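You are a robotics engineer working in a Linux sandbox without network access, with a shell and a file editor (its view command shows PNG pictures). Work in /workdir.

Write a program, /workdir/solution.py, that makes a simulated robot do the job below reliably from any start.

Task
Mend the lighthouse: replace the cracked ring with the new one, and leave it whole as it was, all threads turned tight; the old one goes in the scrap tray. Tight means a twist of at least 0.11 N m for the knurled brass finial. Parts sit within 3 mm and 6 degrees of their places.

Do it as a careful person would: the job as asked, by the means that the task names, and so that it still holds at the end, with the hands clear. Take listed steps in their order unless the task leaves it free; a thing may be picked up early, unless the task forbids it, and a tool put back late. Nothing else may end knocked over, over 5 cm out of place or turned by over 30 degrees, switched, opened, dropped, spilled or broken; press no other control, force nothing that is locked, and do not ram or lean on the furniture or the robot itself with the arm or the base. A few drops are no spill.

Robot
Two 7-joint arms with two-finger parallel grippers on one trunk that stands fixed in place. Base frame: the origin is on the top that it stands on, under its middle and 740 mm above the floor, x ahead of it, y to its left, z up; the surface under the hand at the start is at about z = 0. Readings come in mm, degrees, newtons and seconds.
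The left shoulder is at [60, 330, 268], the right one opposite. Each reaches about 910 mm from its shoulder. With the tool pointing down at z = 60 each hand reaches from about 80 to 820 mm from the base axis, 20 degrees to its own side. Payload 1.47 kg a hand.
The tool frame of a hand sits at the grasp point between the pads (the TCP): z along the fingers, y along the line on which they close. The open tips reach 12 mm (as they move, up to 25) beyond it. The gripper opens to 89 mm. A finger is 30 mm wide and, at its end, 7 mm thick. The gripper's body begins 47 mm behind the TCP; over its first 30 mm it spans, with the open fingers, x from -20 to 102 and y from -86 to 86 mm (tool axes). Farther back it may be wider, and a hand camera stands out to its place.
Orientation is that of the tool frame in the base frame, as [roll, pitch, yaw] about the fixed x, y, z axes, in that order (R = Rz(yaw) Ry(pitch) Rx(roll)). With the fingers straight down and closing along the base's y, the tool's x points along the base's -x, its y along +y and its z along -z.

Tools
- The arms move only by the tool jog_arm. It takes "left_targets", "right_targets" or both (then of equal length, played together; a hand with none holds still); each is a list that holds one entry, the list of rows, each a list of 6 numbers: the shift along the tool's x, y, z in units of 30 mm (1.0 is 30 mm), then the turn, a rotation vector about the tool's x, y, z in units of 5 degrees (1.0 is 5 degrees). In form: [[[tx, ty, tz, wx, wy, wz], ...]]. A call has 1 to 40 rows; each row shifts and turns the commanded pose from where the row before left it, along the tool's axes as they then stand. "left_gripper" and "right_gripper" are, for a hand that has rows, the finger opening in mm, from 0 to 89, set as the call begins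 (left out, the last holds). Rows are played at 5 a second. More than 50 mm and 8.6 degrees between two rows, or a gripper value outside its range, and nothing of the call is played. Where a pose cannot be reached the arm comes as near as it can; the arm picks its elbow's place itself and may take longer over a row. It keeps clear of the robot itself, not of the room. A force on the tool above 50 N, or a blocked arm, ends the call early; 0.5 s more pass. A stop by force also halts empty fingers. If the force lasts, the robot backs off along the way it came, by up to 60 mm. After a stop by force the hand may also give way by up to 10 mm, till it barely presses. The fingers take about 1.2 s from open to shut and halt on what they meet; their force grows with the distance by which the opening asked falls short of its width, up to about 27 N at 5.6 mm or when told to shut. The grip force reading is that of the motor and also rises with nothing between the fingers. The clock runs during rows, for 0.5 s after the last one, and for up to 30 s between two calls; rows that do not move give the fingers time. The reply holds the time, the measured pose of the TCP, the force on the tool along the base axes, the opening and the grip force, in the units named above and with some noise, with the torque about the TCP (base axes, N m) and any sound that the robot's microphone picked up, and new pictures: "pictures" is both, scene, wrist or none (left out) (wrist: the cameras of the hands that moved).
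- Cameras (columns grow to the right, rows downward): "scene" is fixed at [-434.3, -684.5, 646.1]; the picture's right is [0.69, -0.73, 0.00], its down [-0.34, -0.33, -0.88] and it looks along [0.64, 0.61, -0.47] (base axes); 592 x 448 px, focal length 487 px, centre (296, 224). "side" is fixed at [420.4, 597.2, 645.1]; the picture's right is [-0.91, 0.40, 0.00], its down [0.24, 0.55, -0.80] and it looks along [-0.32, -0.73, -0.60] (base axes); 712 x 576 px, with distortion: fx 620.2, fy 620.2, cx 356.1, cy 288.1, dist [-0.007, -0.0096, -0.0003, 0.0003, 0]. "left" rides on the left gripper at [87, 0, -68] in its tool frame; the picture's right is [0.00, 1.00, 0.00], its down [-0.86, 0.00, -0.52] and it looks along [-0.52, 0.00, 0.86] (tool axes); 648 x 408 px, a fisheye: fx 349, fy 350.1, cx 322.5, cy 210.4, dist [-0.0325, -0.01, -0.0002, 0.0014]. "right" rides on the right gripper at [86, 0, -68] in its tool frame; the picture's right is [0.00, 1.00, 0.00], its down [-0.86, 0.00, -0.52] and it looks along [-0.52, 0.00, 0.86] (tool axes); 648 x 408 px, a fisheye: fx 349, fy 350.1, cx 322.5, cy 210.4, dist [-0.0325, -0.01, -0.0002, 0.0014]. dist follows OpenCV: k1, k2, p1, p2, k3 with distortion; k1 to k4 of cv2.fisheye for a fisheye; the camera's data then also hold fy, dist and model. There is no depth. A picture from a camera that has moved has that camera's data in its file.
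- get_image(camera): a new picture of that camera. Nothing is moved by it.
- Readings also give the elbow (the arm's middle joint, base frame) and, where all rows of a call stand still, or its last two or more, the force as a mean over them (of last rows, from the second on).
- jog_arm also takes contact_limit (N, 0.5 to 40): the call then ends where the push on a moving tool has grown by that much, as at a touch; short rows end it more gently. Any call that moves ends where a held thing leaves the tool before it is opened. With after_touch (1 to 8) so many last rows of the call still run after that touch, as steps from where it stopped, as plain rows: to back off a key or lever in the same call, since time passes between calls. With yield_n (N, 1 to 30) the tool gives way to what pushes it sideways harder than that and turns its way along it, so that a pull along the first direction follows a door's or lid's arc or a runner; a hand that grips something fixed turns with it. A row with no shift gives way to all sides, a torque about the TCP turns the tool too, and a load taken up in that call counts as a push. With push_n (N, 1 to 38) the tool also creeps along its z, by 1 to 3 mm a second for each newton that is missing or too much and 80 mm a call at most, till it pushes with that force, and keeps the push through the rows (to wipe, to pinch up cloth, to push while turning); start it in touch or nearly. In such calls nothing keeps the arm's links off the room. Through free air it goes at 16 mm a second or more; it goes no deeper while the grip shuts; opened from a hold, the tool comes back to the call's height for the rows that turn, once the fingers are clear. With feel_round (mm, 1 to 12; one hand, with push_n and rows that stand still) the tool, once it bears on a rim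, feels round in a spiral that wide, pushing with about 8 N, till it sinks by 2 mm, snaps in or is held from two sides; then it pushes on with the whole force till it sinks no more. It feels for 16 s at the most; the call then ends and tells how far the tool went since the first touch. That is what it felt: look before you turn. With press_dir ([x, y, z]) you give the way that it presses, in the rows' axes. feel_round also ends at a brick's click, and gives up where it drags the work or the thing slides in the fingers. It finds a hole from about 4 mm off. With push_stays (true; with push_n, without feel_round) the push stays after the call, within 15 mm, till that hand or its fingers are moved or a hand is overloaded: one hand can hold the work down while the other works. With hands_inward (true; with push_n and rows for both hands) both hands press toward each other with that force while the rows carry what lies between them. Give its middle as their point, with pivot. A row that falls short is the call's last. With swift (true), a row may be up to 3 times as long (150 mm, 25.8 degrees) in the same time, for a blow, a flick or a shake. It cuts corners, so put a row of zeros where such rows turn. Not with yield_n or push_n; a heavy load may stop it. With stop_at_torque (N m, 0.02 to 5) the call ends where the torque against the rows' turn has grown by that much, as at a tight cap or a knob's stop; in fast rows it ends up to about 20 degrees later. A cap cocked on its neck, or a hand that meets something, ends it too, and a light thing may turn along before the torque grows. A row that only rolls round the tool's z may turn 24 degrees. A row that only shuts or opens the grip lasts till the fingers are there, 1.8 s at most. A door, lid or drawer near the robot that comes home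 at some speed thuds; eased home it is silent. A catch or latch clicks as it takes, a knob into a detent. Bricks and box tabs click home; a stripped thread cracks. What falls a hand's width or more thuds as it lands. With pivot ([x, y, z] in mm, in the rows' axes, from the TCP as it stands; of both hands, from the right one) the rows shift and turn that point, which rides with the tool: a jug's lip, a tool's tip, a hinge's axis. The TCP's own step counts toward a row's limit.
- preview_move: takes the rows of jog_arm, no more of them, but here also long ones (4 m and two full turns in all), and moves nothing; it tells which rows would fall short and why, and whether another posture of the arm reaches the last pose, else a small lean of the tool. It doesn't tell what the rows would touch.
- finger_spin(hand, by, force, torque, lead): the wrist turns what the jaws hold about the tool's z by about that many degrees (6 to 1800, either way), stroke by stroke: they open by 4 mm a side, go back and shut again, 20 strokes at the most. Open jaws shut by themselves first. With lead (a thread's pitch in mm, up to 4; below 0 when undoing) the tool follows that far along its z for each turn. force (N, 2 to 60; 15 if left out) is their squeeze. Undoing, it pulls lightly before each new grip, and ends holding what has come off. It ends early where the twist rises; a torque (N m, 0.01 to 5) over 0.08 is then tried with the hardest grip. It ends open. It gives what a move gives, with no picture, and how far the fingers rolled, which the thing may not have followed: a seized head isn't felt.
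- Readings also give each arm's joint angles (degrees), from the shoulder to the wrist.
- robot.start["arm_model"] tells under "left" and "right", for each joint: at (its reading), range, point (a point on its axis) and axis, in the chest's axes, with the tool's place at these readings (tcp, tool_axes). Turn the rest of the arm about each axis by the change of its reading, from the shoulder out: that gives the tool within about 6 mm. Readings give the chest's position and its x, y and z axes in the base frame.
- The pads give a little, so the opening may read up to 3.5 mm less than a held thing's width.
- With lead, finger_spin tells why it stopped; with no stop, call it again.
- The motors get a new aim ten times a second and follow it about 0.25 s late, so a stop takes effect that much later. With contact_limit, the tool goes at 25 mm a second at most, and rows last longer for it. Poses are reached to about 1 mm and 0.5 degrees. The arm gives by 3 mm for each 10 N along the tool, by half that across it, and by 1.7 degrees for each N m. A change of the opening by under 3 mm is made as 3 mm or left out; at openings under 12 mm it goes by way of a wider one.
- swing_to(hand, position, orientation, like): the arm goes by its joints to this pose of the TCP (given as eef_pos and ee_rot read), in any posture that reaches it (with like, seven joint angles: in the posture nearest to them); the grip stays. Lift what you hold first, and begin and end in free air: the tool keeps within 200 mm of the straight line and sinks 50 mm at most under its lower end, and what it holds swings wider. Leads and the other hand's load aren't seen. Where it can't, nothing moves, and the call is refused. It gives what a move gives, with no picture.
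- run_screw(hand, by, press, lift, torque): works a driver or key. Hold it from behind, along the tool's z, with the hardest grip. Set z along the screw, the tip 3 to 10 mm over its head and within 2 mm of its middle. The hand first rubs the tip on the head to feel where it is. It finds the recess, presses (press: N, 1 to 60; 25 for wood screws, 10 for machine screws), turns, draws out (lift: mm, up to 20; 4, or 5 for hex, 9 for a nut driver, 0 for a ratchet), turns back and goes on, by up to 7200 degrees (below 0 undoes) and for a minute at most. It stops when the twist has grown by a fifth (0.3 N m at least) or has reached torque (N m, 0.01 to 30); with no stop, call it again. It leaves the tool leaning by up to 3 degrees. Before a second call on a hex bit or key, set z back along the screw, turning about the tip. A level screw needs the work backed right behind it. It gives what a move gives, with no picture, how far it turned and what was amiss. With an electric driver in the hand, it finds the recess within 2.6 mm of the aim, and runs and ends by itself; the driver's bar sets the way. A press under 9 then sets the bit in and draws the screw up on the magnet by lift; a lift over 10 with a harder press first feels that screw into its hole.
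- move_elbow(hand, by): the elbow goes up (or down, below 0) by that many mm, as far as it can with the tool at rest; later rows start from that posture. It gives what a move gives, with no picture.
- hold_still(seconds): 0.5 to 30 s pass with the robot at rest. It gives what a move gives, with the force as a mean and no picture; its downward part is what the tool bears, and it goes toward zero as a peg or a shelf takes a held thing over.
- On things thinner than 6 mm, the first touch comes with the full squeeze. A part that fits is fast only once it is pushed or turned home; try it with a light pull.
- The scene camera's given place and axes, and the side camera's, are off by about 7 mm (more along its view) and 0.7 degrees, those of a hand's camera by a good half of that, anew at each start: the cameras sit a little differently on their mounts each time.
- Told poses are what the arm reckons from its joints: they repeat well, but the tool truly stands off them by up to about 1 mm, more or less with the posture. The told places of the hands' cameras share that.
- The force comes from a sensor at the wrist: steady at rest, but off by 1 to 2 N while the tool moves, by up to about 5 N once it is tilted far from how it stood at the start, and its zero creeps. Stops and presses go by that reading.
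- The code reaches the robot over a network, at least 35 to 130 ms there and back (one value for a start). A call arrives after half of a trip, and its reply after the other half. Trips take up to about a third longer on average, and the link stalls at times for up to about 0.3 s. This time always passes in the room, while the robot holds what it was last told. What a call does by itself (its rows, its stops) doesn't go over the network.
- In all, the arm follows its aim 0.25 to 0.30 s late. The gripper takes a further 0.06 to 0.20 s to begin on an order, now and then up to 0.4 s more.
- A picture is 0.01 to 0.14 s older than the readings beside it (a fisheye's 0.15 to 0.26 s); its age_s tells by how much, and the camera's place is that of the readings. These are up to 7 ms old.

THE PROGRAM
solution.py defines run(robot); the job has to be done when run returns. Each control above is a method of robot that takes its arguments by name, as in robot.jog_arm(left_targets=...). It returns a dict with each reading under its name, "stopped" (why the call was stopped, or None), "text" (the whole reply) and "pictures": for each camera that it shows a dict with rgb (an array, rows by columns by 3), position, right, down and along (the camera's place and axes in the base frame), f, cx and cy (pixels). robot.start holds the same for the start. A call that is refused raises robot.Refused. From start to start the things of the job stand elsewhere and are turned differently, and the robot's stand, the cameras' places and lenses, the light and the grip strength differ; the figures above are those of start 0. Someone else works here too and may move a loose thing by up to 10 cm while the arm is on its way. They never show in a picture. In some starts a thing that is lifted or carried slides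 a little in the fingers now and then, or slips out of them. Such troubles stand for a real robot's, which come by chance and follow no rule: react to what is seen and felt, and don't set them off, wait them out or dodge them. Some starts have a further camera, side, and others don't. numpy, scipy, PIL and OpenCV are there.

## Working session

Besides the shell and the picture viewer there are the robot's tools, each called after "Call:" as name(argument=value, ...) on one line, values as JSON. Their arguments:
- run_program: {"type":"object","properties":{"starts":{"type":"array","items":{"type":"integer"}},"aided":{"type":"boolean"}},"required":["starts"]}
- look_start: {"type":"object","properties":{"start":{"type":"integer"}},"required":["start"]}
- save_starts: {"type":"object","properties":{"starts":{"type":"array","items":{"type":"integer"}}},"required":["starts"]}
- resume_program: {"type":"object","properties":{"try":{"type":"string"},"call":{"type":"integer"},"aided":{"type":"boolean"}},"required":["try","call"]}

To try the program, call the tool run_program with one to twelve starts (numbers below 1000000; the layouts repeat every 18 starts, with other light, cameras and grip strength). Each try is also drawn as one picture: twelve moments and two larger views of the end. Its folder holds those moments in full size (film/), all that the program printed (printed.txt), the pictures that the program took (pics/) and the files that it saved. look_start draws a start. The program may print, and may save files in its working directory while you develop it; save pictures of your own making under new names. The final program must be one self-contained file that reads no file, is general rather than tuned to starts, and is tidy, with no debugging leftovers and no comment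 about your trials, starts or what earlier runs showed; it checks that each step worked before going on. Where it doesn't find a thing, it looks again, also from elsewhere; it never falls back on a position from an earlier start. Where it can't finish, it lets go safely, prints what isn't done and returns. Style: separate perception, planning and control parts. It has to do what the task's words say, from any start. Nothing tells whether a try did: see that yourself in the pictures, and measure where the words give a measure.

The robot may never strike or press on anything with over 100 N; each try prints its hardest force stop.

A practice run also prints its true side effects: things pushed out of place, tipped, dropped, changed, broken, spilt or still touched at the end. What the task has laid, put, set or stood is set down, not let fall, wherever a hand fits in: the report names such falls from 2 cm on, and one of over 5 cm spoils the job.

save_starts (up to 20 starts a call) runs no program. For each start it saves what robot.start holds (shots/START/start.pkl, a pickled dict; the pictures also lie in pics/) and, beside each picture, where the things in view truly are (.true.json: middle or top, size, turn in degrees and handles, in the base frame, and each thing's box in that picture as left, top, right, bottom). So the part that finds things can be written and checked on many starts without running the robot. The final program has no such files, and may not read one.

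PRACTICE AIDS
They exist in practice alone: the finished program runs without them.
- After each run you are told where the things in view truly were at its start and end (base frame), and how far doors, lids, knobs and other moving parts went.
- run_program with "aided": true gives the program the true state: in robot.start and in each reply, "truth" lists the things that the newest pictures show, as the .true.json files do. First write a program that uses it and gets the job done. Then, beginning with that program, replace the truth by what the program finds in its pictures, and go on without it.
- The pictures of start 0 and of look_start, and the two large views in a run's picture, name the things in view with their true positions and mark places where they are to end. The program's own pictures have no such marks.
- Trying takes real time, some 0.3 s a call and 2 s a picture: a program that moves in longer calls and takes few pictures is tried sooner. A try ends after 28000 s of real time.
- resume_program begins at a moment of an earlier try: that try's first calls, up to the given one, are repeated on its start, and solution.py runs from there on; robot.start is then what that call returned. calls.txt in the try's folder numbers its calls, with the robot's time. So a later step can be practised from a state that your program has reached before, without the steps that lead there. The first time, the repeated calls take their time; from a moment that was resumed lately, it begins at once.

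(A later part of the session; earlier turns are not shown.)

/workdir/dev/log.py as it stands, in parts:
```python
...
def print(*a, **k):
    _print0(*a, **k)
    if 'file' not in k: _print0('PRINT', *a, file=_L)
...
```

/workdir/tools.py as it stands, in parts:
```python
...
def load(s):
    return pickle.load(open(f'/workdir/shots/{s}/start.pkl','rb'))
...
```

Call:
run_program(starts=[264,263,262,254,252,258], aided=true)

```text
start 264: the program ran to its end; ended at 1176 s after 858 calls; force stops 0; side effects: none; picture: runs/073_start264/film.png
truly, at the start (base frame, mm): new ring middle [142.0, 13.0, 15.0], turned -152.0 degrees; railed gallery middle [190.0, -100.0, 92.0], turned -90.0 degrees; lighthouse lantern middle [190.0, -100.0, 103.0], turned -90.0 degrees; lighthouse roof middle [190.0, -100.0, 127.0], turned -90.0 degrees; knurled brass finial middle [190.0, -100.0, 148.0], turned -90.0 degrees; cracked ring middle [190.0, -100.0, 67.0], turned -90.0 degrees; mayak scrap top [288.0, 227.0, 4.0], turned -96.0 degrees; leaflet middle [513.0, -259.0, 133.0], turned -79.0 degrees; lighthouse rock middle [190.0, -100.0, 73.0], turned -90.0 degrees
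truly, at the end (base frame, mm): new ring middle [190.0, -100.0, 67.0], turned -90.0 degrees; railed gallery middle [190.0, -101.0, 92.0], turned -90.0 degrees; lighthouse lantern middle [190.0, -100.0, 103.0], turned -88.0 degrees; lighthouse roof middle [190.0, -101.0, 127.0], turned -90.0 degrees; knurled brass finial middle [348.0, 34.0, -18.0], turned -128.0 degrees; cracked ring middle [287.0, 226.0, 19.0], turned -134.0 degrees; mayak scrap top [288.0, 227.0, 4.0], turned -96.0 degrees; leaflet middle [513.0, -259.0, 133.0], turned -79.0 degrees; glue bottle middle [595.0, 300.0, 60.0], turned -90.0 degrees; paint pot middle [585.0, 400.0, 26.0], turned -60.0 degrees; scrap tray middle [288.0, 227.0, 13.0], turned -96.0 degrees
Trying again: the new ring has left the fingers.
Trying again: the finial has left the fingers.
Trying again: the finial is nowhere to be seen.
Trying again: the finial is nowhere to be seen.
Trying again: the finial is nowhere to be seen.
Trying again: the finial is nowhere to be seen.
Trying again: the finial is nowhere to be seen.
Trying again: the finial is nowhere to be seen.
Trying again: the finial is nowhere to be seen.
Trying again: the finial is nowhere to be seen.
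Trying again: the finial is nowhere to be seen.
Trying again: the finial is nowhere to be seen.
Trying again: the finial is nowhere to be seen.
Giving up: a step failed too often.
Not done: the finial is not on the lighthouse; the finial has not been tightened.
calls 858 pics 142 real 1201

start 263: the program ran to its end; ended at 755 s after 392 calls; force stops 0; side effects: none; picture: runs/073_start263/film.png
truly, at the start (base frame, mm): new ring middle [267.0, 54.0, 15.0], turned 136.0 degrees; railed gallery middle [240.0, -50.0, 92.0], turned -90.0 degrees; lighthouse lantern middle [240.0, -50.0, 103.0], turned -90.0 degrees; lighthouse roof middle [240.0, -50.0, 127.0], turned -90.0 degrees; knurled brass finial middle [240.0, -50.0, 148.0], turned -90.0 degrees; cracked ring middle [240.0, -50.0, 67.0], turned -90.0 degrees; mayak scrap top [134.0, 123.0, 4.0], turned -108.0 degrees; leaflet middle [471.0, -277.0, 133.0], turned -99.0 degrees; lighthouse rock middle [240.0, -50.0, 73.0], turned -90.0 degrees
truly, at the end (base frame, mm): new ring middle [241.0, -50.0, 67.0], turned 91.0 degrees; railed gallery middle [240.0, -50.0, 92.0], turned -91.0 degrees; lighthouse lantern middle [241.0, -50.0, 103.0], turned -91.0 degrees; lighthouse roof middle [240.0, -50.0, 127.0], turned -90.0 degrees; knurled brass finial middle [240.0, -50.0, 148.0], turned 83.0 degrees; cracked ring middle [134.0, 123.0, 19.0], turned -166.0 degrees; mayak scrap top [134.0, 123.0, 4.0], turned -108.0 degrees; leaflet middle [471.0, -277.0, 133.0], turned -99.0 degrees; glue bottle middle [645.0, 350.0, 60.0], turned -90.0 degrees
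The finial bore a twist of 0.15 N m.
The lighthouse is mended.
calls 392 pics 49 real 777

start 262: the program ran to its end; ended at 859 s after 472 calls; force stops 0; side effects: none; picture: runs/073_start262/film.png
truly, at the start (base frame, mm): new ring middle [244.0, 142.0, 15.0], turned 5.0 degrees; railed gallery middle [290.0, 276.0, 92.0], turned 45.0 degrees; lighthouse lantern middle [290.0, 276.0, 103.0], turned 45.0 degrees; lighthouse roof middle [290.0, 276.0, 127.0], turned 45.0 degrees; knurled brass finial middle [290.0, 276.0, 148.0], turned 45.0 degrees; cracked ring middle [290.0, 276.0, 67.0], turned 45.0 degrees; mayak scrap top [70.0, 156.0, 4.0], turned 27.0 degrees; leaflet middle [381.0, 675.0, 133.0], turned 60.0 degrees; lighthouse rock middle [290.0, 276.0, 73.0], turned 45.0 degrees
truly, at the end (base frame, mm): new ring middle [289.0, 276.0, 67.0], turned 45.0 degrees; railed gallery middle [289.0, 275.0, 92.0], turned 44.0 degrees; lighthouse lantern middle [289.0, 275.0, 103.0], turned 45.0 degrees; lighthouse roof middle [289.0, 275.0, 127.0], turned 45.0 degrees; knurled brass finial middle [290.0, 276.0, 148.0], turned -141.0 degrees; cracked ring middle [69.0, 157.0, 19.0], turned 97.0 degrees; mayak scrap top [70.0, 156.0, 4.0], turned 27.0 degrees; leaflet middle [381.0, 675.0, 133.0], turned 60.0 degrees
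The finial bore a twist of 0.15 N m.
The lighthouse is mended.
calls 472 pics 57 real 842

start 254: the program ran to its end; ended at 1171 s after 687 calls; force stops 0; side effects: none; picture: runs/073_start254/film.png
truly, at the start (base frame, mm): new ring middle [103.0, 112.0, 15.0], turned 68.0 degrees; railed gallery middle [219.0, 134.0, 92.0], turned 45.0 degrees; lighthouse lantern middle [219.0, 134.0, 103.0], turned 45.0 degrees; lighthouse roof middle [219.0, 134.0, 127.0], turned 45.0 degrees; knurled brass finial middle [219.0, 134.0, 148.0], turned 45.0 degrees; cracked ring middle [219.0, 134.0, 67.0], turned 45.0 degrees; mayak scrap top [107.0, -166.0, 4.0], turned 65.0 degrees; leaflet middle [378.0, 495.0, 133.0], turned 50.0 degrees; lighthouse rock middle [219.0, 134.0, 73.0], turned 45.0 degrees
truly, at the end (base frame, mm): new ring middle [219.0, 135.0, 67.0], turned 46.0 degrees; railed gallery middle [219.0, 135.0, 92.0], turned 48.0 degrees; lighthouse lantern middle [219.0, 135.0, 103.0], turned 45.0 degrees; lighthouse roof middle [219.0, 135.0, 127.0], turned 45.0 degrees; knurled brass finial middle [219.0, 135.0, 148.0], turned -20.0 degrees; cracked ring middle [107.0, -167.0, 19.0], turned 167.0 degrees; mayak scrap top [107.0, -166.0, 4.0], turned 65.0 degrees; leaflet middle [378.0, 495.0, 133.0], turned 50.0 degrees
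Trying again: the gallery does not go onto the rod.
Trying again: the lantern is not where it was.
The finial bore a twist of 0.15 N m.
The lighthouse is mended.
calls 687 pics 61 real 1107

start 252: the program ran to its end; ended at 1445 s after 859 calls; force stops 0; side effects: none; picture: runs/073_start252/film.png
truly, at the start (base frame, mm): new ring middle [93.0, -13.0, 15.0], turned -164.0 degrees; railed gallery middle [140.0, -150.0, 92.0], turned -90.0 degrees; lighthouse lantern middle [140.0, -150.0, 103.0], turned -90.0 degrees; lighthouse roof middle [140.0, -150.0, 127.0], turned -90.0 degrees; knurled brass finial middle [140.0, -150.0, 148.0], turned -90.0 degrees; cracked ring middle [140.0, -150.0, 67.0], turned -90.0 degrees; mayak scrap top [106.0, 160.0, 4.0], turned -55.0 degrees; leaflet middle [464.0, -373.0, 133.0], turned -101.0 degrees; lighthouse rock middle [140.0, -150.0, 73.0], turned -90.0 degrees
truly, at the end (base frame, mm): new ring middle [140.0, -151.0, 67.0], turned -91.0 degrees; railed gallery middle [140.0, -150.0, 92.0], turned -91.0 degrees; lighthouse lantern middle [141.0, -151.0, 103.0], turned -90.0 degrees; lighthouse roof middle [140.0, -150.0, 127.0], turned -89.0 degrees; knurled brass finial middle [140.0, -150.0, 148.0], turned -58.0 degrees; cracked ring middle [107.0, 160.0, 19.0], turned 55.0 degrees; mayak scrap top [106.0, 160.0, 4.0], turned -55.0 degrees; leaflet middle [464.0, -373.0, 133.0], turned -101.0 degrees; paint pot middle [535.0, 350.0, 26.0], turned -60.0 degrees; glue bottle middle [545.0, 250.0, 60.0], turned -90.0 degrees
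Trying again: the roof has left the fingers.
Trying again: the gallery does not come down on its seat.
Trying again: the gallery does not go onto the rod.
Trying again: the roof has left the fingers.
The finial bore a twist of 0.15 N m.
The lighthouse is mended.
calls 859 pics 77 real 1384

start 258: the program ran to its end; ended at 847 s after 414 calls; force stops 0; side effects: none; picture: runs/073_start258/film.png
truly, at the start (base frame, mm): new ring middle [270.0, 378.0, 15.0], turned 126.0 degrees; railed gallery middle [240.0, 250.0, 92.0], turned -90.0 degrees; lighthouse lantern middle [240.0, 250.0, 103.0], turned -90.0 degrees; lighthouse roof middle [240.0, 250.0, 127.0], turned -90.0 degrees; knurled brass finial middle [240.0, 250.0, 148.0], turned -90.0 degrees; cracked ring middle [240.0, 250.0, 67.0], turned -90.0 degrees; mayak scrap top [210.0, 540.0, 4.0], turned -85.0 degrees; leaflet middle [467.0, -3.0, 133.0], turned -78.0 degrees; scrap tray middle [210.0, 540.0, 13.0], turned -85.0 degrees; glue bottle middle [645.0, 650.0, 60.0], turned -90.0 degrees; lighthouse rock middle [240.0, 250.0, 73.0], turned -90.0 degrees
truly, at the end (base frame, mm): new ring middle [241.0, 250.0, 67.0], turned 179.0 degrees; railed gallery middle [240.0, 250.0, 92.0], turned -89.0 degrees; lighthouse lantern middle [240.0, 250.0, 103.0], turned -90.0 degrees; lighthouse roof middle [240.0, 250.0, 127.0], turned -90.0 degrees; knurled brass finial middle [240.0, 250.0, 148.0], turned -95.0 degrees; cracked ring middle [209.0, 540.0, 19.0], turned -1.0 degrees; mayak scrap top [210.0, 540.0, 4.0], turned -85.0 degrees; scrap tray middle [210.0, 540.0, 13.0], turned -85.0 degrees
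The finial bore a twist of 0.15 N m.
The lighthouse is mended.
calls 414 pics 56 real 813
```

```bash
cd /workdir && L=runs/073_start254/log.txt; a=$(grep -n "STEP 7" $L | cut -d: -f1); sed -n "$a,$((a+42))p" $L | cut -c1-200; echo ....; grep -n -E "held dark|PRINT|STEP" $L | cut -c1-170
```

```text
STEP 7 bring gallery rod after call 218
   plan pick<fetch<bring 822 0.2s ['r [420. 175.] roll -0 tilt 0 sw 0.0 c 0.8+0.0', 'r [219. 135.] roll 10 tilt 0 sw 0.0 c 1.2+0.0'] 0
221 409.2 r go<travel [419.7, 174.5, 129.5] [179.9, 0.1, 54.2] F [-0.5, 0.0, 0.1] T 0.01 op 73.9 0.0 J [29, 39, 33, 84, -23, 63, 13] E [176, 133] 
222 410.2 r lift_elbow<travel<take<fetch [419.6, 174.5, 129.6] [179.9, 0.1, 54.2] F [-0.6, -0.4, 0.2] T 0.01 op 73.9 0.0 J [35, 36, 25, 85, -16, 61, 10] E [160, 142] 
PIC 31 look<take<fetch<bring
   fit dark [419.7 175.    0. ] 0.76 moved 0.1 err [-0.3 -0.   0. ] tilt 0 yaw 21.0
225 416.9 r feel<go_in [419.5, 174.9, 23.6] [-179.9, -0.1, 54.5] F [-0.4, -0.1, 0.2] T 0.01 op 73.9 0.1 J [37, 45, 21, 88, -20, 49, 12] E [181, 163] 
PIC 32 look<take<fetch<bring
   fit dark [420.  175.2   0. ] 0.68 moved 0.4 err [0.  0.2 0. ] tilt 0 yaw 21.0
228 419.3 r go<trim [419.6, 174.9, 24.8] [-179.9, -0.1, 54.5] F [-0.6, -0.1, 0.1] T 0.01 op 73.9 0.1 J [37, 45, 21, 88, -20, 49, 12] E [181, 163] 
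229 420.9 r set_fingers<shut_on<take [420.2, 174.9, 24.8] [-179.9, -0.1, 54.5] F [-0.8, 0.0, 0.3] T 0.01 op 58.0 27.0 J [37, 45, 21, 88, -20, 49, 12] E [181, 163] 
230 422.7 r go<come_out [420.2, 174.8, 129.6] [179.8, 0.1, 54.4] F [-0.4, 0.0, -0.3] T 0.01 op 58.0 27.1 J [36, 36, 24, 85, -16, 61, 9] E [160, 144] 
   plan best<put<deliver<bring 1 0.1s ['r [219. 135.] roll 8 tilt 0 sw 0.0 c 1.2+0.0'] 0
232 427.1 r go<travel [219.2, 134.5, 193.9] [-179.8, -0.2, 78.9] F [-0.5, 0.0, -0.4] T 0.01 op 57.5 27.6 J [34, 7, 38, 115, -5, 58, -4] E [47, 71] 
PIC 33 look<aim<enter<<genexpr>
   held dark [-1.8  0.1 25. ] 5.4 score 0.74 change [-2.2  0.1  0.2] err [-1.3  0.2  5. ] tilt 0 yaw 46.0
   fit blue [219.1 134.3   0. ] 0.87 moved 0.2 err [0.1 0.3 0. ] tilt 0 yaw 45.0
235 429.5 r go<aim [219.2, 138.9, 195.0] [-180.0, 5.4, 79.5] F [-0.6, 0.1, -0.1] T 0.02 op 57.5 27.1 J [36, 13, 38, 108, -9, 67, -1] E [66, 89] 
PIC 34 look<aim<enter<<genexpr>
   held dark [-3.9  0.1 31.2] 10.4 score 0.71 change [-2.1  0.   6.2] err [-4.8  0.2 12.1] tilt 6 yaw 46.0
   fit blue [219.1 134.5   0. ] 0.80 moved 0.2 err [0.1 0.5 0. ] tilt 0 yaw 45.0
238 432.0 r go<aim [220.8, 143.8, 200.2] [179.8, 10.6, 79.0] F [-0.6, 0.0, -0.1] T 0.03 op 57.5 26.6 J [39, 18, 37, 100, -12, 75, 1] E [84, 110] 
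PIC 35 look<aim<enter<<genexpr>
   held dark [-4.6  0.2 31.8] 9.6 score 0.77 change [-0.7  0.   0.7] err [-6.5 -0.4 12.6] tilt 11 yaw 45.0
   fit blue [219.  134.2   0. ] 0.79 moved 0.3 err [-0.   0.2  0. ] tilt 0 yaw 45.0
241 434.5 r go<trim [220.4, 143.5, 181.4] [-179.9, 9.6, 79.4] F [-0.5, -0.1, 0.4] T 0.02 op 57.5 27.3 J [38, 19, 37, 103, -12, 71, 1] E [85, 109] 
242 438.3 r feel<slide [220.6, 144.1, 164.5] [-179.9, 9.6, 79.4] F [-0.6, 0.1, 0.2] T 0.03 op 57.5 26.9 J [39, 20, 37, 104, -13, 69, 1] E [89, 113] 
243 439.3 r feel<slide [221.1, 144.5, 164.3] [-179.9, 9.6, 79.4] F [-0.5, 0.1, 0.5] T 0.02 op 57.5 27.2 J [39, 20, 37, 104, -13, 69, 2] E [89, 114] stopped in row 2 (right hand): the force on the tool
244 440.4 r wait<relieve<slide<enter [221.0, 143.5, 164.5] [-179.9, 9.6, 79.4] F [-0.5, 0.0, 0.6] T 0.03 op 57.5 26.5 J [39, 20, 37, 104, -13, 69, 1] E [89, 112] 
245 441.6 r feel<slide [221.4, 144.2, 164.4] [-179.9, 9.6, 79.4] F [-0.5, 0.3, 0.8] T 0.03 op 57.5 27.2 J [39, 20, 37, 104, -13, 69, 1] E [90, 112] stopped in row 3 (right hand): the force on the tool
246 442.7 r wait<relieve<slide<enter [221.5, 144.1, 164.4] [-179.9, 9.6, 79.4] F [-0.4, 0.3, 0.8] T 0.03 op 57.5 27.5 J [39, 20, 37, 104, -13, 69, 1] E [90, 112] 
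247 444.0 r feel<slide [221.3, 144.4, 164.3] [179.4, 9.3, 79.3] F [-0.7, 0.8, 1.4] T 0.03 op 57.5 27.5 J [39, 20, 36, 105, -14, 68, 2] E [88, 112] stopped in row 4 (right hand): the force on the tool 
248 445.1 r wait<relieve<slide<enter [221.4, 144.3, 164.4] [179.4, 9.3, 79.3] F [-0.7, 0.4, 1.1] T 0.03 op 57.5 27.0 J [39, 20, 36, 105, -14, 68, 2] E [88, 112] 
249 446.1 r wait<relieve<come_out<enter [221.4, 144.3, 164.4] [179.4, 9.3, 79.3] F [-0.8, 0.4, 1.1] T 0.03 op 57.5 27.1 J [39, 20, 36, 105, -14, 68, 2] E [88, 112] 
250 448.7 r feel<slide [221.1, 144.1, 200.7] [-179.8, 9.5, 79.4] F [-0.8, 0.2, -0.1] T 0.03 op 57.5 26.2 J [38, 17, 37, 101, -11, 74, 0] E [81, 106] 
PIC 36 look<aim<enter<<genexpr>
   held dark [-4.5  0.2 31.7] 9.7 score 0.76 change [ 0.1  0.  -0.2] err [-5.8 -0.2 12.1] tilt 10 yaw 46.0
   fit blue [219.1 134.6   0. ] 0.79 moved 0.4 err [0.1 0.6 0. ] tilt 0 yaw 45.0
253 451.2 r go<trim [221.2, 144.0, 181.9] [-179.8, 9.5, 79.4] F [-0.5, -0.1, 0.0] T 0.02 op 57.5 27.0 J [38, 19, 37, 103, -12, 71, 1] E [85, 109] 
254 455.2 r feel<slide [221.0, 144.6, 164.8] [-179.8, 9.5, 79.4] F [-0.6, 0.1, 0.4] T 0.03 op 57.5 26.8 J [39, 20, 36, 104, -13, 69, 1] E [88, 113] 
255 456.3 r feel<slide [221.3, 144.8, 164.2] [179.8, 9.5, 79.3] F [-0.5, 0.6, 1.0] T 0.03 op 57.5 26.8 J [39, 20, 36, 104, -13, 69, 2] E [89, 113] stopped in row 2 (right hand): the force on the tool 
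256 457.4 r wait<relieve<slide<enter [221.3, 144.8, 164.2] [179.8, 9.6, 79.3] F [-0.7, 0.1, 0.4] T 0.03 op 57.5 26.6 J [39, 20, 36, 104, -13, 69, 2] E [89, 113] 
257 458.6 r feel<slide [221.6, 145.0, 164.2] [179.8, 9.6, 79.3] F [-0.8, 0.6, 1.1] T 0.03 op 57.5 27.5 J [39, 20, 36, 104, -13, 69, 2] E [90, 114] stopped in row 3 (right hand): the force on the tool 
....
1:STEP 0 survey after call 0
23:STEP 1 bring finial table after call 17
91:STEP 2 bring roof table after call 89
119:STEP 3 bring lantern table after call 114
142:STEP 4 bring gallery table after call 135
156:   held dark [-0.6  0.1 22.4] -0.2 score 0.83 change [-0.3  0.1 -1.9] err [-0.7 -0.   0.6] tilt 0 yaw 21.0
164:STEP 5 bring cracked ring tray after call 155
188:STEP 6 bring new ring rod after call 177
232:STEP 7 bring gallery rod after call 218
247:   held dark [-1.8  0.1 25. ] 5.4 score 0.74 change [-2.2  0.1  0.2] err [-1.3  0.2  5. ] tilt 0 yaw 46.0
251:   held dark [-3.9  0.1 31.2] 10.4 score 0.71 change [-2.1  0.   6.2] err [-4.8  0.2 12.1] tilt 6 yaw 46.0
255:   held dark [-4.6  0.2 31.8] 9.6 score 0.77 change [-0.7  0.   0.7] err [-6.5 -0.4 12.6] tilt 11 yaw 45.0
268:   held dark [-4.5  0.2 31.7] 9.7 score 0.76 change [ 0.1  0.  -0.2] err [-5.8 -0.2 12.1] tilt 10 yaw 46.0
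510:PRINT Trying again: the gallery does not go onto the rod.
514:   held dark [-6.4  0.2 27.2] 6.5 score 0.79 change [-1.9  0.  -4.4] err [-8.1 -0.2 14.3] tilt 11 yaw -39.0
536:   held dark [-0.4  0.1 25. ] 0.1 score 0.82 change [-0.5  0.1  0.7] err [0.4 0.3 0. ] tilt 0 yaw 47.0
555:STEP 8 bring lantern rod after call 535
563:PRINT Trying again: the lantern is not where it was.
605:STEP 9 bring roof rod after call 583
634:STEP 10 bring finial rod after call 610
663:STEP 11 tighten after call 638
708:PRINT The finial bore a twist of 0.15 N m.
709:STEP 12 check_scrap after call 680
715:PRINT The lighthouse is mended.
716:PRINT calls 687 pics 61 real 1107
```

```bash
cd /workdir && L=runs/073_start264/log.txt; a=$(grep -n "finial has left" $L | cut -d: -f1); sed -n "$((a-12)),$((a+4))p" $L | cut -c1-330
```

```text
   onrod green [ 190.7 -100.5  117.3] 0.95 err [0.7 0.5 0.3] tilt 0 yaw -90.0
STEP 10 bring finial rod after call 360
   plan pick<fetch<bring 1856 0.2s ['l [271.  39.] roll 0 tilt 0 sw 0.0 c 0.0+0.0', 'l [ 190. -100.] roll 90 tilt 0 sw -180 c 1.5+0.0'] 0
363 633.1 l go<travel [270.2, 40.3, 132.8] [179.7, 0.2, -54.0] F [0.0, -0.1, 0.0] T 0.0 op 38.4 0.0 J [35, -13, 18, 147, 6, 45, -5] E [-27, -1] 
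PIC 52 look<take<fetch<bring
   fit yellow [270.3  39.5   0. ] 0.96 moved 0.3 err [0.3 0.5 0. ] tilt 0 yaw 21.0
366 639.8 l feel<go_in [270.7, 39.9, 26.7] [-179.8, 0.4, -54.0] F [0.1, -0.1, 0.3] T 0.0 op 38.4 0.1 J [33, 4, 20, 151, -4, 24, 3] E [51, -54] 
PIC 53 look<take<fetch<bring
   fit yellow [270.5  39.7   0. ] 0.86 moved 0.3 err [0.5 0.7 0. ] tilt 0 yaw 21.0
369 642.3 l go<trim [270.7, 40.0, 27.6] [179.9, -0.3, -54.0] F [0.1, -0.2, -0.1] T -0.01 op 38.4 0.0 J [33, 4, 20, 152, -3, 23, 2] E [49, -53] 
370 643.8 l set_fingers<shut_on<take [270.7, 40.0, 27.5] [179.9, -0.3, -54.0] F [0.3, -0.1, 0.0] T 0.0 op 22.8 18.0 J [33, 4, 20, 152, -3, 23, 2] E [49, -53] 
371 645.2 l go<come_out [269.7, 40.3, 132.2] [-179.8, 0.0, -54.0] F [0.4, -0.2, -0.3] T -0.01 op 18.6 0.1 J [34, -14, 20, 147, 6, 45, -4] E [-30, -1] stopped in row 6 (left hand): the held thing left the tool; the comman
PRINT Trying again: the finial has left the fingers.
372 646.7 l set_fingers<back_off [269.9, 40.2, 132.2] [-179.8, 0.0, -54.0] F [0.4, -0.3, -0.3] T -0.01 op 36.1 0.0 J [34, -14, 20, 147, 6, 45, -4] E [-28, -1] 
373 647.9 l go<come_out [269.9, 40.2, 132.2] [-179.8, 0.0, -54.0] F [0.4, -0.3, -0.1] T 0.0 op 36.1 0.1 J [34, -14, 20, 147, 6, 45, -4] E [-28, -1] 
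   plan best<lookout<find<recover 116 0.1s ['l [340.  40.] roll 0 tilt 0 sw 0.0 c 0.0+0.0'] 0
375 650.6 l go<travel [340.4, 40.0, 346.0] [180.0, -0.1, -46.1] F [0.2, 0.0, -0.2] T -0.01 op 88.9 0.0 J [28, -15, 14, 112, 3, 81, -3] E [-31, 1] 
```

```bash
cd /workdir && cat > dev/q75.py <<'P'
import glob,pickle,numpy as np,os,sys
NAME={'roof':('lighthouse roof',20),'lantern':('lighthouse lantern',28),'gallery':('railed gallery',20)}
def az(fr): 
    v=np.cross([0,0,1],fr[:,1]); return np.degrees(np.arctan2(v[1],v[0]))
wrap=lambda a,p=360:(a+p/2)%p-p/2
rows=[]
for d in sorted(glob.glob('runs/0[3-9]*_start*')):
    prev=None
    for f in sorted(glob.glob(d+'/shot_*.pkl')):
        try: s=pickle.load(open(f,'rb'))
        except Exception: continue
        T={t['name']:t for t in s['truth']}
        if s.get('part') in NAME and prev is not None and not prev.get('part') and 'take' in prev['tag']:
            n,h=NAME[s['part']]
            if n in T and abs(s['hold'][1])<1:
                o,fr=s['pose']; off=(np.array(T[n]['centre'])-[0,0,h/2]-o)@fr-s['hold'][0]
                rows.append((s['part'],d[5:],os.path.basename(f)[5:8],round(wrap(T[n]['yaw']-az(fr)-11.25,22.5),1),off.round(1),T[n].get('tilt'),s['opening']))
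        prev=s
for p in NAME:
    r=[x for x in rows if x[0]==p]
    for lo,hi in((0,2.5),(2.5,5),(5,8),(8,12)):
        q=[x for x in r if lo<=abs(x[3])<hi]; z=np.array([x[4][2] for x in q])
        if q: print(p,(lo,hi),len(q),'dz pct',np.percentile(z,[0,10,50,90,100]).round(1),'opening',np.median([x[6] for x in q]))
    print('  up:',[(x[1],x[2],float(x[3]),x[4].tolist(),x[5]) for x in r if x[4][2]<-1.7])
P
python3 dev/q75.py; L=runs/073_start252/log.txt; grep -n -E "held dark|PRINT|STEP" $L | cut -c1-170
```

```text
roof (0, 2.5) 39 dz pct [-0.6 -0.3  0.   0.5  4.5] opening 47.2
roof (2.5, 5) 11 dz pct [-0.5 -0.3 -0.1  0.4  0.6] opening 47.5
roof (5, 8) 41 dz pct [-0.5 -0.3  0.1  0.6  0.9] opening 47.6
roof (8, 12) 42 dz pct [-0.5 -0.3  0.   0.5  1.1] opening 48.0
  up: []
lantern (0, 2.5) 26 dz pct [-0.6 -0.2  0.2  2.   4.2] opening 34.4
lantern (2.5, 5) 29 dz pct [-0.5 -0.4  0.   0.8  2. ] opening 34.6
lantern (5, 8) 25 dz pct [-0.8 -0.4  0.   0.3  0.5] opening 34.8
lantern (8, 12) 52 dz pct [-0.6 -0.4  0.   0.5  1.1] opening 34.8
  up: []
gallery (0, 2.5) 34 dz pct [-4.8 -0.2  0.2  0.9  2.1] opening 58.0
gallery (2.5, 5) 20 dz pct [-0.4 -0.3  0.2  1.   1.3] opening 57.6
gallery (5, 8) 42 dz pct [-0.4 -0.1  0.2  0.6  1. ] opening 57.6
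gallery (8, 12) 38 dz pct [-1.  -0.3  0.2  0.6  1.6] opening 58.0
  up: [('073_start254', '020', 0.2, [0.4, 0.2, -2.5], 0), ('073_start254', '033', 0.8, [-0.9, -0.0, -4.8], 0)]
1:STEP 0 survey after call 0
17:STEP 1 bring finial table after call 12
94:STEP 2 bring roof table after call 93
110:PRINT Trying again: the roof has left the fingers.
139:STEP 3 bring lantern table after call 132
163:STEP 4 bring gallery table after call 154
177:   held dark [-0.  -0.1 24.9] 0.6 score 0.79 change [-0.3 -0.1  0.7] err [-1.   0.2  0.3] tilt 0 yaw -131.0
185:STEP 5 bring cracked ring tray after call 174
209:STEP 6 bring new ring rod after call 196
340:STEP 7 bring gallery rod after call 329
356:   held dark [ 0.  -0.1 25.5] 0.3 score 0.77 change [-0.5 -0.1  0.7] err [-0.7 -0.6  0.3] tilt 0 yaw -90.0
363:PRINT Trying again: the gallery does not come down on its seat.
369:   held dark [-6.7 -0.2 32.5] 8.0 score 0.75 change [-6.8 -0.1  7. ] err [-6.9 -0.4 14.2] tilt 0 yaw -90.0
373:   held dark [-6.2 -0.1 32. ] 8.4 score 0.75 change [ 0.5  0.1 -0.5] err [-8.   0.2 13.7] tilt 8 yaw -91.0
386:   held dark [-4.1 -0.2 30.2] 10.0 score 0.75 change [ 2.  -0.2 -1.8] err [-6.3  0.1 12.4] tilt 9 yaw -91.0
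627:PRINT Trying again: the gallery does not go onto the rod.
631:   held dark [-4.4 -0.2 26.7] 8.5 score 0.73 change [-0.2  0.1 -3.5] err [-6.9  0.4 12.2] tilt 13 yaw -131.0
655:   held dark [-0.2 -0.1 24.2] -0.2 score 0.77 change [-0.2 -0.1  0.7] err [-0.5 -0.3  0.1] tilt 1 yaw -91.0
671:STEP 8 bring lantern rod after call 654
710:STEP 9 bring roof rod after call 691
721:PRINT Trying again: the roof has left the fingers.
782:STEP 10 bring finial rod after call 753
809:STEP 11 tighten after call 779
882:PRINT The finial bore a twist of 0.15 N m.
883:STEP 12 check_scrap after call 849
891:PRINT The lighthouse is mended.
892:PRINT calls 859 pics 77 real 1384
```

```bash
cd /workdir && cat >> dev/q75.py <<'P'
for p in NAME:
    print(p)
    for x in rows:
        if x[0]==p and (x[1].startswith(('073','074','075')) or abs(x[3])<1.3): print('   ',x[1],x[2],float(x[3]),x[4].tolist(),x[5],x[6])
P
python3 dev/q75.py | tail -n +16; L=runs/073_start252/log.txt; sed -n '104,110p;350,369p;716,721p' $L | cut -c1-210
```

```text
roof
    030_start133 012 -0.3 [-0.3, 0.0, -0.3] 0 47.3
    031_start139 049 1.2 [0.6, -0.3, -0.4] 0 47.3
    033_start147 013 -0.8 [-0.2, -0.1, 0.4] 0 47.1
    033_start149 071 0.0 [0.6, -0.0, 1.1] 0 47.2
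    033_start151 012 -0.9 [-0.2, 0.4, 0.2] 0 47.2
    033_start151 062 -0.2 [0.7, 1.0, 0.3] 0 47.2
    034_start151 012 -0.7 [0.6, 0.2, -0.3] 0 47.2
    034_start151 064 -1.1 [0.3, -0.0, -0.6] 0 47.2
    035_start151 012 -0.6 [0.6, -0.1, -0.0] 0 47.2
    035_start151 057 -0.9 [1.0, 0.9, -0.6] 0 47.2
    035_start162 067 1.2 [-0.1, 0.5, 0.1] 0 47.2
    036_start165 013 -0.9 [-0.3, -0.3, 0.1] 0 47.2
    036_start169 013 -0.2 [0.3, 0.1, 0.3] 0 47.1
    036_start169 040 -0.9 [1.1, 0.1, 0.1] 0 47.1
    037_start147 013 -0.8 [-0.7, 0.3, -0.3] 0 47.1
    037_start169 013 -0.6 [0.6, 0.2, 0.5] 0 47.1
    037_start169 040 -0.3 [0.4, 0.0, 0.4] 0 47.1
    051_start189 013 -1.2 [-0.5, -1.0, 0.3] 0 47.2
    051_start189 044 -0.2 [0.0, -0.5, -0.3] 0 47.2
    051_start208 050 0.0 [-0.1, 0.6, -0.1] 1 47.2
    070_start254 013 1.0 [0.6, 0.4, -0.3] 0 47.2
    070_start258 068 0.6 [0.4, 0.2, 0.1] 0 47.3
    071_start254 036 0.9 [0.4, 0.6, 0.1] 0 47.2
    073_start252 015 0.3 [-0.4, -0.3, 0.0] 0 47.1
    073_start252 069 0.8 [0.6, 0.3, -0.2] 0 47.1
    073_start254 014 -1.1 [-1.0, 0.3, 0.0] 0 47.2
    073_start254 053 -0.2 [-0.2, 0.4, -0.0] 1 47.2
    073_start258 016 -0.7 [0.2, 0.5, 4.5] 1 47.3
    073_start258 048 -0.6 [0.1, -0.4, -0.1] 0 47.3
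    073_start262 013 -0.3 [-0.1, -0.5, 0.7] 0 47.2
    073_start262 049 -0.2 [0.4, -0.7, 0.2] 0 47.2
    073_start263 014 -0.3 [0.3, 0.2, -0.5] 0 47.2
    073_start263 041 0.5 [0.3, -0.5, -0.3] 0 47.2
    073_start264 014 -0.1 [-0.0, 1.5, 0.3] 0 47.1
    073_start264 049 -0.5 [0.2, 0.3, -0.2] 0 47.1
lantern
    031_start139 045 1.1 [0.6, 0.3, -0.1] 0 34.3
    033_start147 016 -1.1 [-0.5, -0.7, 0.8] 0 34.5
    034_start151 060 -0.4 [-0.1, 0.2, 0.1] 0 34.4
    035_start148 059 -0.6 [0.4, -0.2, 0.5] 0 34.3
    037_start147 016 -1.1 [0.9, 0.1, -0.6] 0 34.5
    037_start147 036 -0.8 [0.2, -0.4, -0.3] 0 34.5
    048_start206 050 1.1 [0.0, -0.3, 3.8] 0 34.5
    073_start252 018 0.5 [0.5, -0.7, 0.2] 0 34.4
    073_start252 058 0.2 [0.8, -0.0, 1.1] 1 34.4
    073_start254 017 0.1 [-0.2, 0.8, -0.2] 1 34.4
    073_start254 049 -0.1 [-0.2, 0.1, 0.2] 0 34.4
    073_start258 019 0.3 [-0.5, 0.1, 0.6] 1 34.3
    073_start258 044 -1.0 [0.4, 0.3, 0.1] 0 34.3
    073_start262 016 -0.8 [-0.1, 0.1, -0.1] 0 34.5
    073_start262 045 0.9 [0.7, -0.4, 0.5] 0 34.5
    073_start263 017 0.0 [0.0, 0.3, 0.0] 0 34.4
    073_start263 037 -0.6 [-0.2, -0.1, 0.5] 0 34.4
    073_start264 017 -1.0 [0.1, 0.3, 0.5] 0 34.6
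    073_start264 045 -0.8 [0.3, 0.5, 0.3] 0 34.6
gallery
    030_start140 033 -1.2 [-0.2, -0.1, 2.1] 0 58.0
    031_start139 041 -1.2 [-0.5, 0.1, 0.3] 0 58.1
    036_start168 051 1.0 [0.2, 0.2, -0.2] 1 58.0
    037_start147 019 -0.7 [0.2, -0.3, -0.2] 0 57.9
    037_start147 032 1.0 [-0.8, 0.0, 0.0] 1 57.9
    073_start252 021 -0.3 [0.7, -0.3, 0.4] 0 58.0
    073_start252 046 -0.2 [0.2, 0.6, 0.4] 0 58.0
    073_start252 054 -0.8 [0.3, 0.3, 0.6] 1 58.0
    073_start254 020 0.2 [0.4, 0.2, -2.5] 0 57.5
    073_start254 033 0.8 [-0.9, -0.0, -4.8] 0 57.5
    073_start254 041 1.8 [-0.9, -0.2, 0.7] 0 58.0
    073_start258 022 0.8 [0.3, -0.1, 0.7] 0 58.1
    073_start258 039 0.2 [0.2, -0.3, 0.7] 0 58.1
    073_start262 019 -0.4 [0.8, -0.4, 0.7] 0 58.0
    073_start262 041 -1.5 [0.8, -0.7, 0.8] 0 58.0
    073_start263 020 0.4 [0.6, 0.4, 0.2] 0 58.0
    073_start263 033 -0.3 [-0.2, -0.2, 0.1] 1 58.0
    073_start264 020 -1.0 [-0.2, 0.3, 0.2] 0 58.1
    073_start264 041 -0.8 [0.3, 0.9, 0.1] 0 58.1
   onrod green [ 140.  -150.7  117. ] 0.94 err [ 0.  -0.7  0. ] tilt 0 yaw -90.0
102 216.7 r feel<go_in [140.3, -150.4, 142.6] [179.9, 0.1, 56.4] F [0.1, 0.0, 0.1] T 0.01 op 63.6 0.0 J [65, -58, 0, 173, 0, 64, 9] E [-92, -202] 
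103 217.9 r go<trim [140.1, -150.4, 141.4] [-179.6, -0.1, 55.9] F [0.1, -0.3, 0.2] T 0.0 op 63.6 0.2 J [65, -58, 0, 174, 0, 64, 9] E [-93, -202] 
104 219.2 r set_fingers<shut_on<take [140.1, -150.4, 141.4] [-179.6, -0.1, 55.9] F [0.0, -0.3, 0.4] T 0.0 op 47.1 18.9 J [65, -58, 0, 174, 0, 64, 9] E [-93, -202] 
105 220.3 r wait<relieve<come_out<take [140.1, -150.4, 141.4] [-179.6, -0.1, 55.9] F [0.0, -0.1, 0.3] T 0.0 op 47.1 18.4 J [65, -58, 0, 174, 0, 64, 9] E [-93, -202] 
106 222.0 r feel<slide [139.8, -151.1, 171.5] [179.9, -0.1, 56.0] F [0.3, -0.2, 0.3] T -0.01 op 44.5 0.0 J [65, -60, 0, 169, 0, 70, 9] E [-95, -207] stopped in row 7 (right hand): the held thing left the tool; 
PRINT Trying again: the roof has left the fingers.
341 590.3 r go<trim [320.2, 130.3, 24.8] [180.0, 0.0, 60.5] F [0.3, -0.3, 0.6] T 0.0 op 73.9 0.2 J [51, 28, 9, 114, -7, 37, 5] E [108, 152] 
342 591.9 r set_fingers<shut_on<take [320.4, 130.7, 25.0] [180.0, 0.0, 60.5] F [0.6, 0.0, 2.5] T -0.02 op 58.0 27.2 J [51, 29, 9, 114, -7, 37, 5] E [110, 152] 
343 593.6 r go<come_out [319.8, 130.3, 128.3] [-180.0, -0.1, 60.5] F [0.2, -0.3, -0.1] T 0.0 op 58.0 27.2 J [50, 17, 11, 111, -4, 50, 3] E [81, 112] 
   plan best<put<deliver<bring 1 0.1s ['r [ 141. -150.] roll 36 tilt 0 sw 0.0 c 2.0+13.9'] 0
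345 597.4 r go<travel [141.7, -150.7, 195.3] [-179.9, 0.2, 101.5] F [0.5, -0.1, 0.0] T -0.01 op 58.0 27.5 J [59, -60, 5, 165, 4, 75, -41] E [-122, -194] 
PIC 46 look<aim<enter<<genexpr>
   held dark [ 0.  -0.1 25.5] 0.3 score 0.77 change [-0.5 -0.1  0.7] err [-0.7 -0.6  0.3] tilt 0 yaw -90.0
   fit blue [ 140.  -150.5    0. ] 0.88 moved 1.3 err [ 0.  -0.5  0. ] tilt 0 yaw -90.0
348 599.8 r go<trim [140.5, -151.2, 176.1] [179.8, 0.2, 101.0] F [0.3, -0.2, 0.0] T -0.01 op 58.0 27.1 J [59, -60, 6, 168, 5, 71, -40] E [-121, -195] 
349 600.9 r go<trim [139.9, -150.4, 176.9] [179.8, 0.1, 101.0] F [0.4, 0.0, 0.0] T 0.0 op 58.0 27.6 J [59, -60, 6, 168, 5, 71, -40] E [-121, -195] 
350 604.9 r feel<slide [140.0, -150.3, 158.8] [-179.8, 0.4, 101.0] F [0.1, -0.4, 0.1] T 0.01 op 57.6 27.1 J [59, -59, 6, 171, 6, 68, -40] E [-118, -191] 
351 607.7 r feel<slide [139.9, -150.1, 115.2] [-179.8, 0.4, 101.0] F [0.4, -0.4, 0.0] T 0.0 op 57.6 26.5 J [60, -54, 7, 176, 7, 58, -40] E [-110, -178] 
352 611.1 r feel<slide [139.9, -150.1, 101.8] [179.8, 0.2, 101.0] F [0.3, -0.3, 0.2] T 0.0 op 57.6 27.0 J [60, -53, 8, 178, 7, 54, -40] E [-106, -173] 
PRINT Trying again: the gallery does not come down on its seat.
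353 612.1 r wait<relieve<come_out<back_off [140.0, -150.0, 101.9] [179.8, 0.1, 101.0] F [0.1, -0.3, 0.3] T 0.0 op 57.6 26.6 J [60, -53, 8, 178, 7, 54, -40] E [-106, -173] 
354 616.9 r feel<slide [140.1, -149.5, 194.6] [-179.9, 0.3, 101.0] F [0.1, -0.2, 0.0] T -0.01 op 57.6 26.6 J [59, -60, 6, 165, 5, 75, -40] E [-122, -194] 
   plan best<put<deliver<bring 1 0.1s ['r [ 140. -150.] roll 35 tilt 0 sw 0.0 c 7.0+8.3'] 0
356 618.4 r go<travel [139.8, -151.1, 195.3] [-179.9, 0.3, 101.5] F [0.3, -0.2, 0.1] T -0.01 op 57.6 26.6 J [59, -60, 5, 165, 5, 75, -40] E [-122, -195] 
PIC 47 look<aim<enter<<genexpr>
   held dark [-6.7 -0.2 32.5] 8.0 score 0.75 change [-6.8 -0.1  7. ] err [-6.9 -0.4 14.2] tilt 0 yaw -90.0
PIC 61 look<take<fetch<bring
   fit green [360.3 -10.    0. ] 0.71 moved 0.2 err [ 0.3 -1.   0. ] tilt 0 yaw -144.0
700 1127.9 r go<trim [360.0, -9.4, 24.8] [180.0, 0.1, 92.0] F [0.4, -0.6, 0.7] T -0.01 op 63.6 0.1 J [27, 16, 18, 135, -11, 29, -37] E [109, 75] 
701 1129.8 r set_fingers<shut_on<take [360.0, -9.4, 24.8] [180.0, 0.1, 92.0] F [0.5, -0.5, 0.7] T -0.01 op 47.1 16.2 J [27, 16, 18, 135, -11, 29, -37] E [109, 75] 
702 1131.4 r go<come_out [360.4, -9.9, 129.7] [-179.9, 0.1, 92.0] F [0.7, -0.6, 0.4] T -0.01 op 44.5 0.0 J [24, 2, 22, 131, -1, 46, -44] E [47, 43] stopped in row 6 (right hand): the held thing left the tool; t
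PRINT Trying again: the roof has left the fingers.
```

```bash
cd /workdir && cat build.sh && wc -l src/*.py && grep -n "faceted\|FACET\|off_flats\|facing" src/*.py
```

```text
#!/bin/bash
cd /workdir
python3 - "$@" <<'P'
import glob,sys
s='\n\n\n'.join(open(f).read().strip('\n') for f in sorted(glob.glob('src/[a-z]_*.py')))+'\n'
for extra in sys.argv[1:]: s+=open(f'dev/{extra}.py').read()
open('solution.py','w').write(s)
compile(s,'solution.py','exec')
print(len(s.split('\n')),'lines')
P
   63 src/a_head.py
  214 src/b_models.py
  525 src/c_see.py
  484 src/d_plan.py
  212 src/e_arm.py
  582 src/f_job.py
 2080 total
src/b_models.py:57:    faceted: bool = False     # it may turn in the fingers, unless they meet two of its flats
src/b_models.py:67:               seat=82, width=57.5, grip=(0, 24.4), faceted=True, bars=Bars(24, 28.1, (11, 12, 16, 17), -1))
src/b_models.py:69:               seat=89, width=34.9, grip=(0, 39.4), faceted=True, bars=Bars(8, 17.5, (12, 14, 16, 18, 20), 1))
src/b_models.py:71:            seat=117, width=47.7, grip=(0, 24.7), rests=(0, 90, 148, 180), squeeze=44.5, faceted=True)
src/b_models.py:80:FACET = 22.5                  # the angle that a flat takes up; an edge between two lies over each window
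src/c_see.py:364:    facing = np.sum(unit(heading(angle) + 0.13 * UP) * unit(view.position - points), -1)
src/c_see.py:365:    weight = (ramp(facing, 0.25, 0.5) * (sample(view.clear, uv) > 0.99)).mean(0)
src/c_see.py:392:    facing = bars.side * heading(angle) @ unit(at(view.position - place, 0))
src/c_see.py:393:    weight = ramp(facing, 0.3, 0.9) * (sample(view.clear, uv).min(0) > 0.99)
src/d_plan.py:57:        self.facing = None    # the yaw of the cracked ring's windows as it sat
src/d_plan.py:67:    def off_flats(self, part, az):
src/d_plan.py:69:        return wrap(az - self.facing - part.twist - FACET / 2, FACET) if part.kind.faceted else 0.0
src/d_plan.py:326:        azimuths = np.unique(np.round([azimuths, azimuths - scene.off_flats(part, azimuths)], 2))
src/d_plan.py:330:                           lambda visit: min(abs(scene.off_flats(part, visit.goal.az)), 3))
src/f_job.py:255:        ring.twist = self.read_windows(ring, self.scene.facing + ring.twist) - self.scene.facing
src/f_job.py:293:        if part.kind.faceted and scene.facing is None:
src/f_job.py:294:            scene.facing = self.read_windows(scene.old)
```

```bash
cd /workdir && diff <(cat dev/src_ctx13b/*.py) <(cat src/*.py)
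```

```text
119a120
>     faceted: bool = False     # it may turn in the fingers, unless they meet two of its flats
129c130
<                seat=82, width=57.5, grip=(0, 24.4), bars=Bars(24, 28.1, (11, 12, 16, 17), -1))
---
>                seat=82, width=57.5, grip=(0, 24.4), faceted=True, bars=Bars(24, 28.1, (11, 12, 16, 17), -1))
131c132
<                seat=89, width=34.9, grip=(0, 39.4), bars=Bars(8, 17.5, (12, 14, 16, 18, 20), 1))
---
>                seat=89, width=34.9, grip=(0, 39.4), faceted=True, bars=Bars(8, 17.5, (12, 14, 16, 18, 20), 1))
133c134
<             seat=117, width=47.7, grip=(0, 24.7), rests=(0, 90, 148, 180), squeeze=44.5)
---
>             seat=117, width=47.7, grip=(0, 24.7), rests=(0, 90, 148, 180), squeeze=44.5, faceted=True)
141a143
> FACET = 22.5                  # the angle that a flat takes up; an edge between two lies over each window
856a859
>         self.facing = None    # the yaw of the cracked ring's windows as it sat
865a869,872
>     def off_flats(self, part, az):
>         """How far a hand at this azimuth is turned from meeting a part's flats."""
>         return wrap(az - self.facing - part.twist - FACET / 2, FACET) if part.kind.faceted else 0.0
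> 
1117,1118c1124,1125
<         place = self.scene.place_of(part)
<         if part is self.scene.finial and part.where == 'rod':
---
>         scene, place = self.scene, self.scene.place_of(part)
>         if part is scene.finial and part.where == 'rod':
1120,1122c1127,1132
<         visits = [make_visit(arm, place, part.where, hold, az) for az in self.azimuths(arm, place)]
<         below = {'rod': self.scene.rock, 'tray': self.scene.tray}.get(part.where)
<         return self.priced(visits, part.kind.width + part.kind.spare, [part, below])
---
>         azimuths = self.azimuths(arm, place)
>         azimuths = np.unique(np.round([azimuths, azimuths - scene.off_flats(part, azimuths)], 2))
>         visits = [make_visit(arm, place, part.where, hold, az) for az in azimuths]
>         below = {'rod': scene.rock, 'tray': scene.tray}.get(part.where)
>         return self.priced(visits, part.kind.width + part.kind.spare, [part, below],
>                            lambda visit: min(abs(scene.off_flats(part, visit.goal.az)), 3))
1507d1516
<         self.window_yaw = None    # of the cracked ring as it sat
1735,1738c1744,1749
<             if window_yaw(votes) is not None:
<                 return window_yaw(votes)
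<         print(f'The windows of the {ring.name} could not be made out.')
<         return supposed
---
>             if votes.max() > 0.25:
>                 break
>         yaw = window_yaw(votes)
>         if yaw is None:
>             print(f'The windows of the {ring.name} could not be made out.')
>         return supposed if yaw is None else yaw
1742c1753
<         ring.twist = self.read_windows(ring, self.window_yaw + ring.twist) - self.window_yaw
---
>         ring.twist = self.read_windows(ring, self.scene.facing + ring.twist) - self.scene.facing
1780,1781c1791,1792
<         if part is scene.old and self.window_yaw is None:
<             self.window_yaw = self.read_windows(part)
---
>         if part.kind.faceted and scene.facing is None:
>             scene.facing = self.read_windows(scene.old)
```

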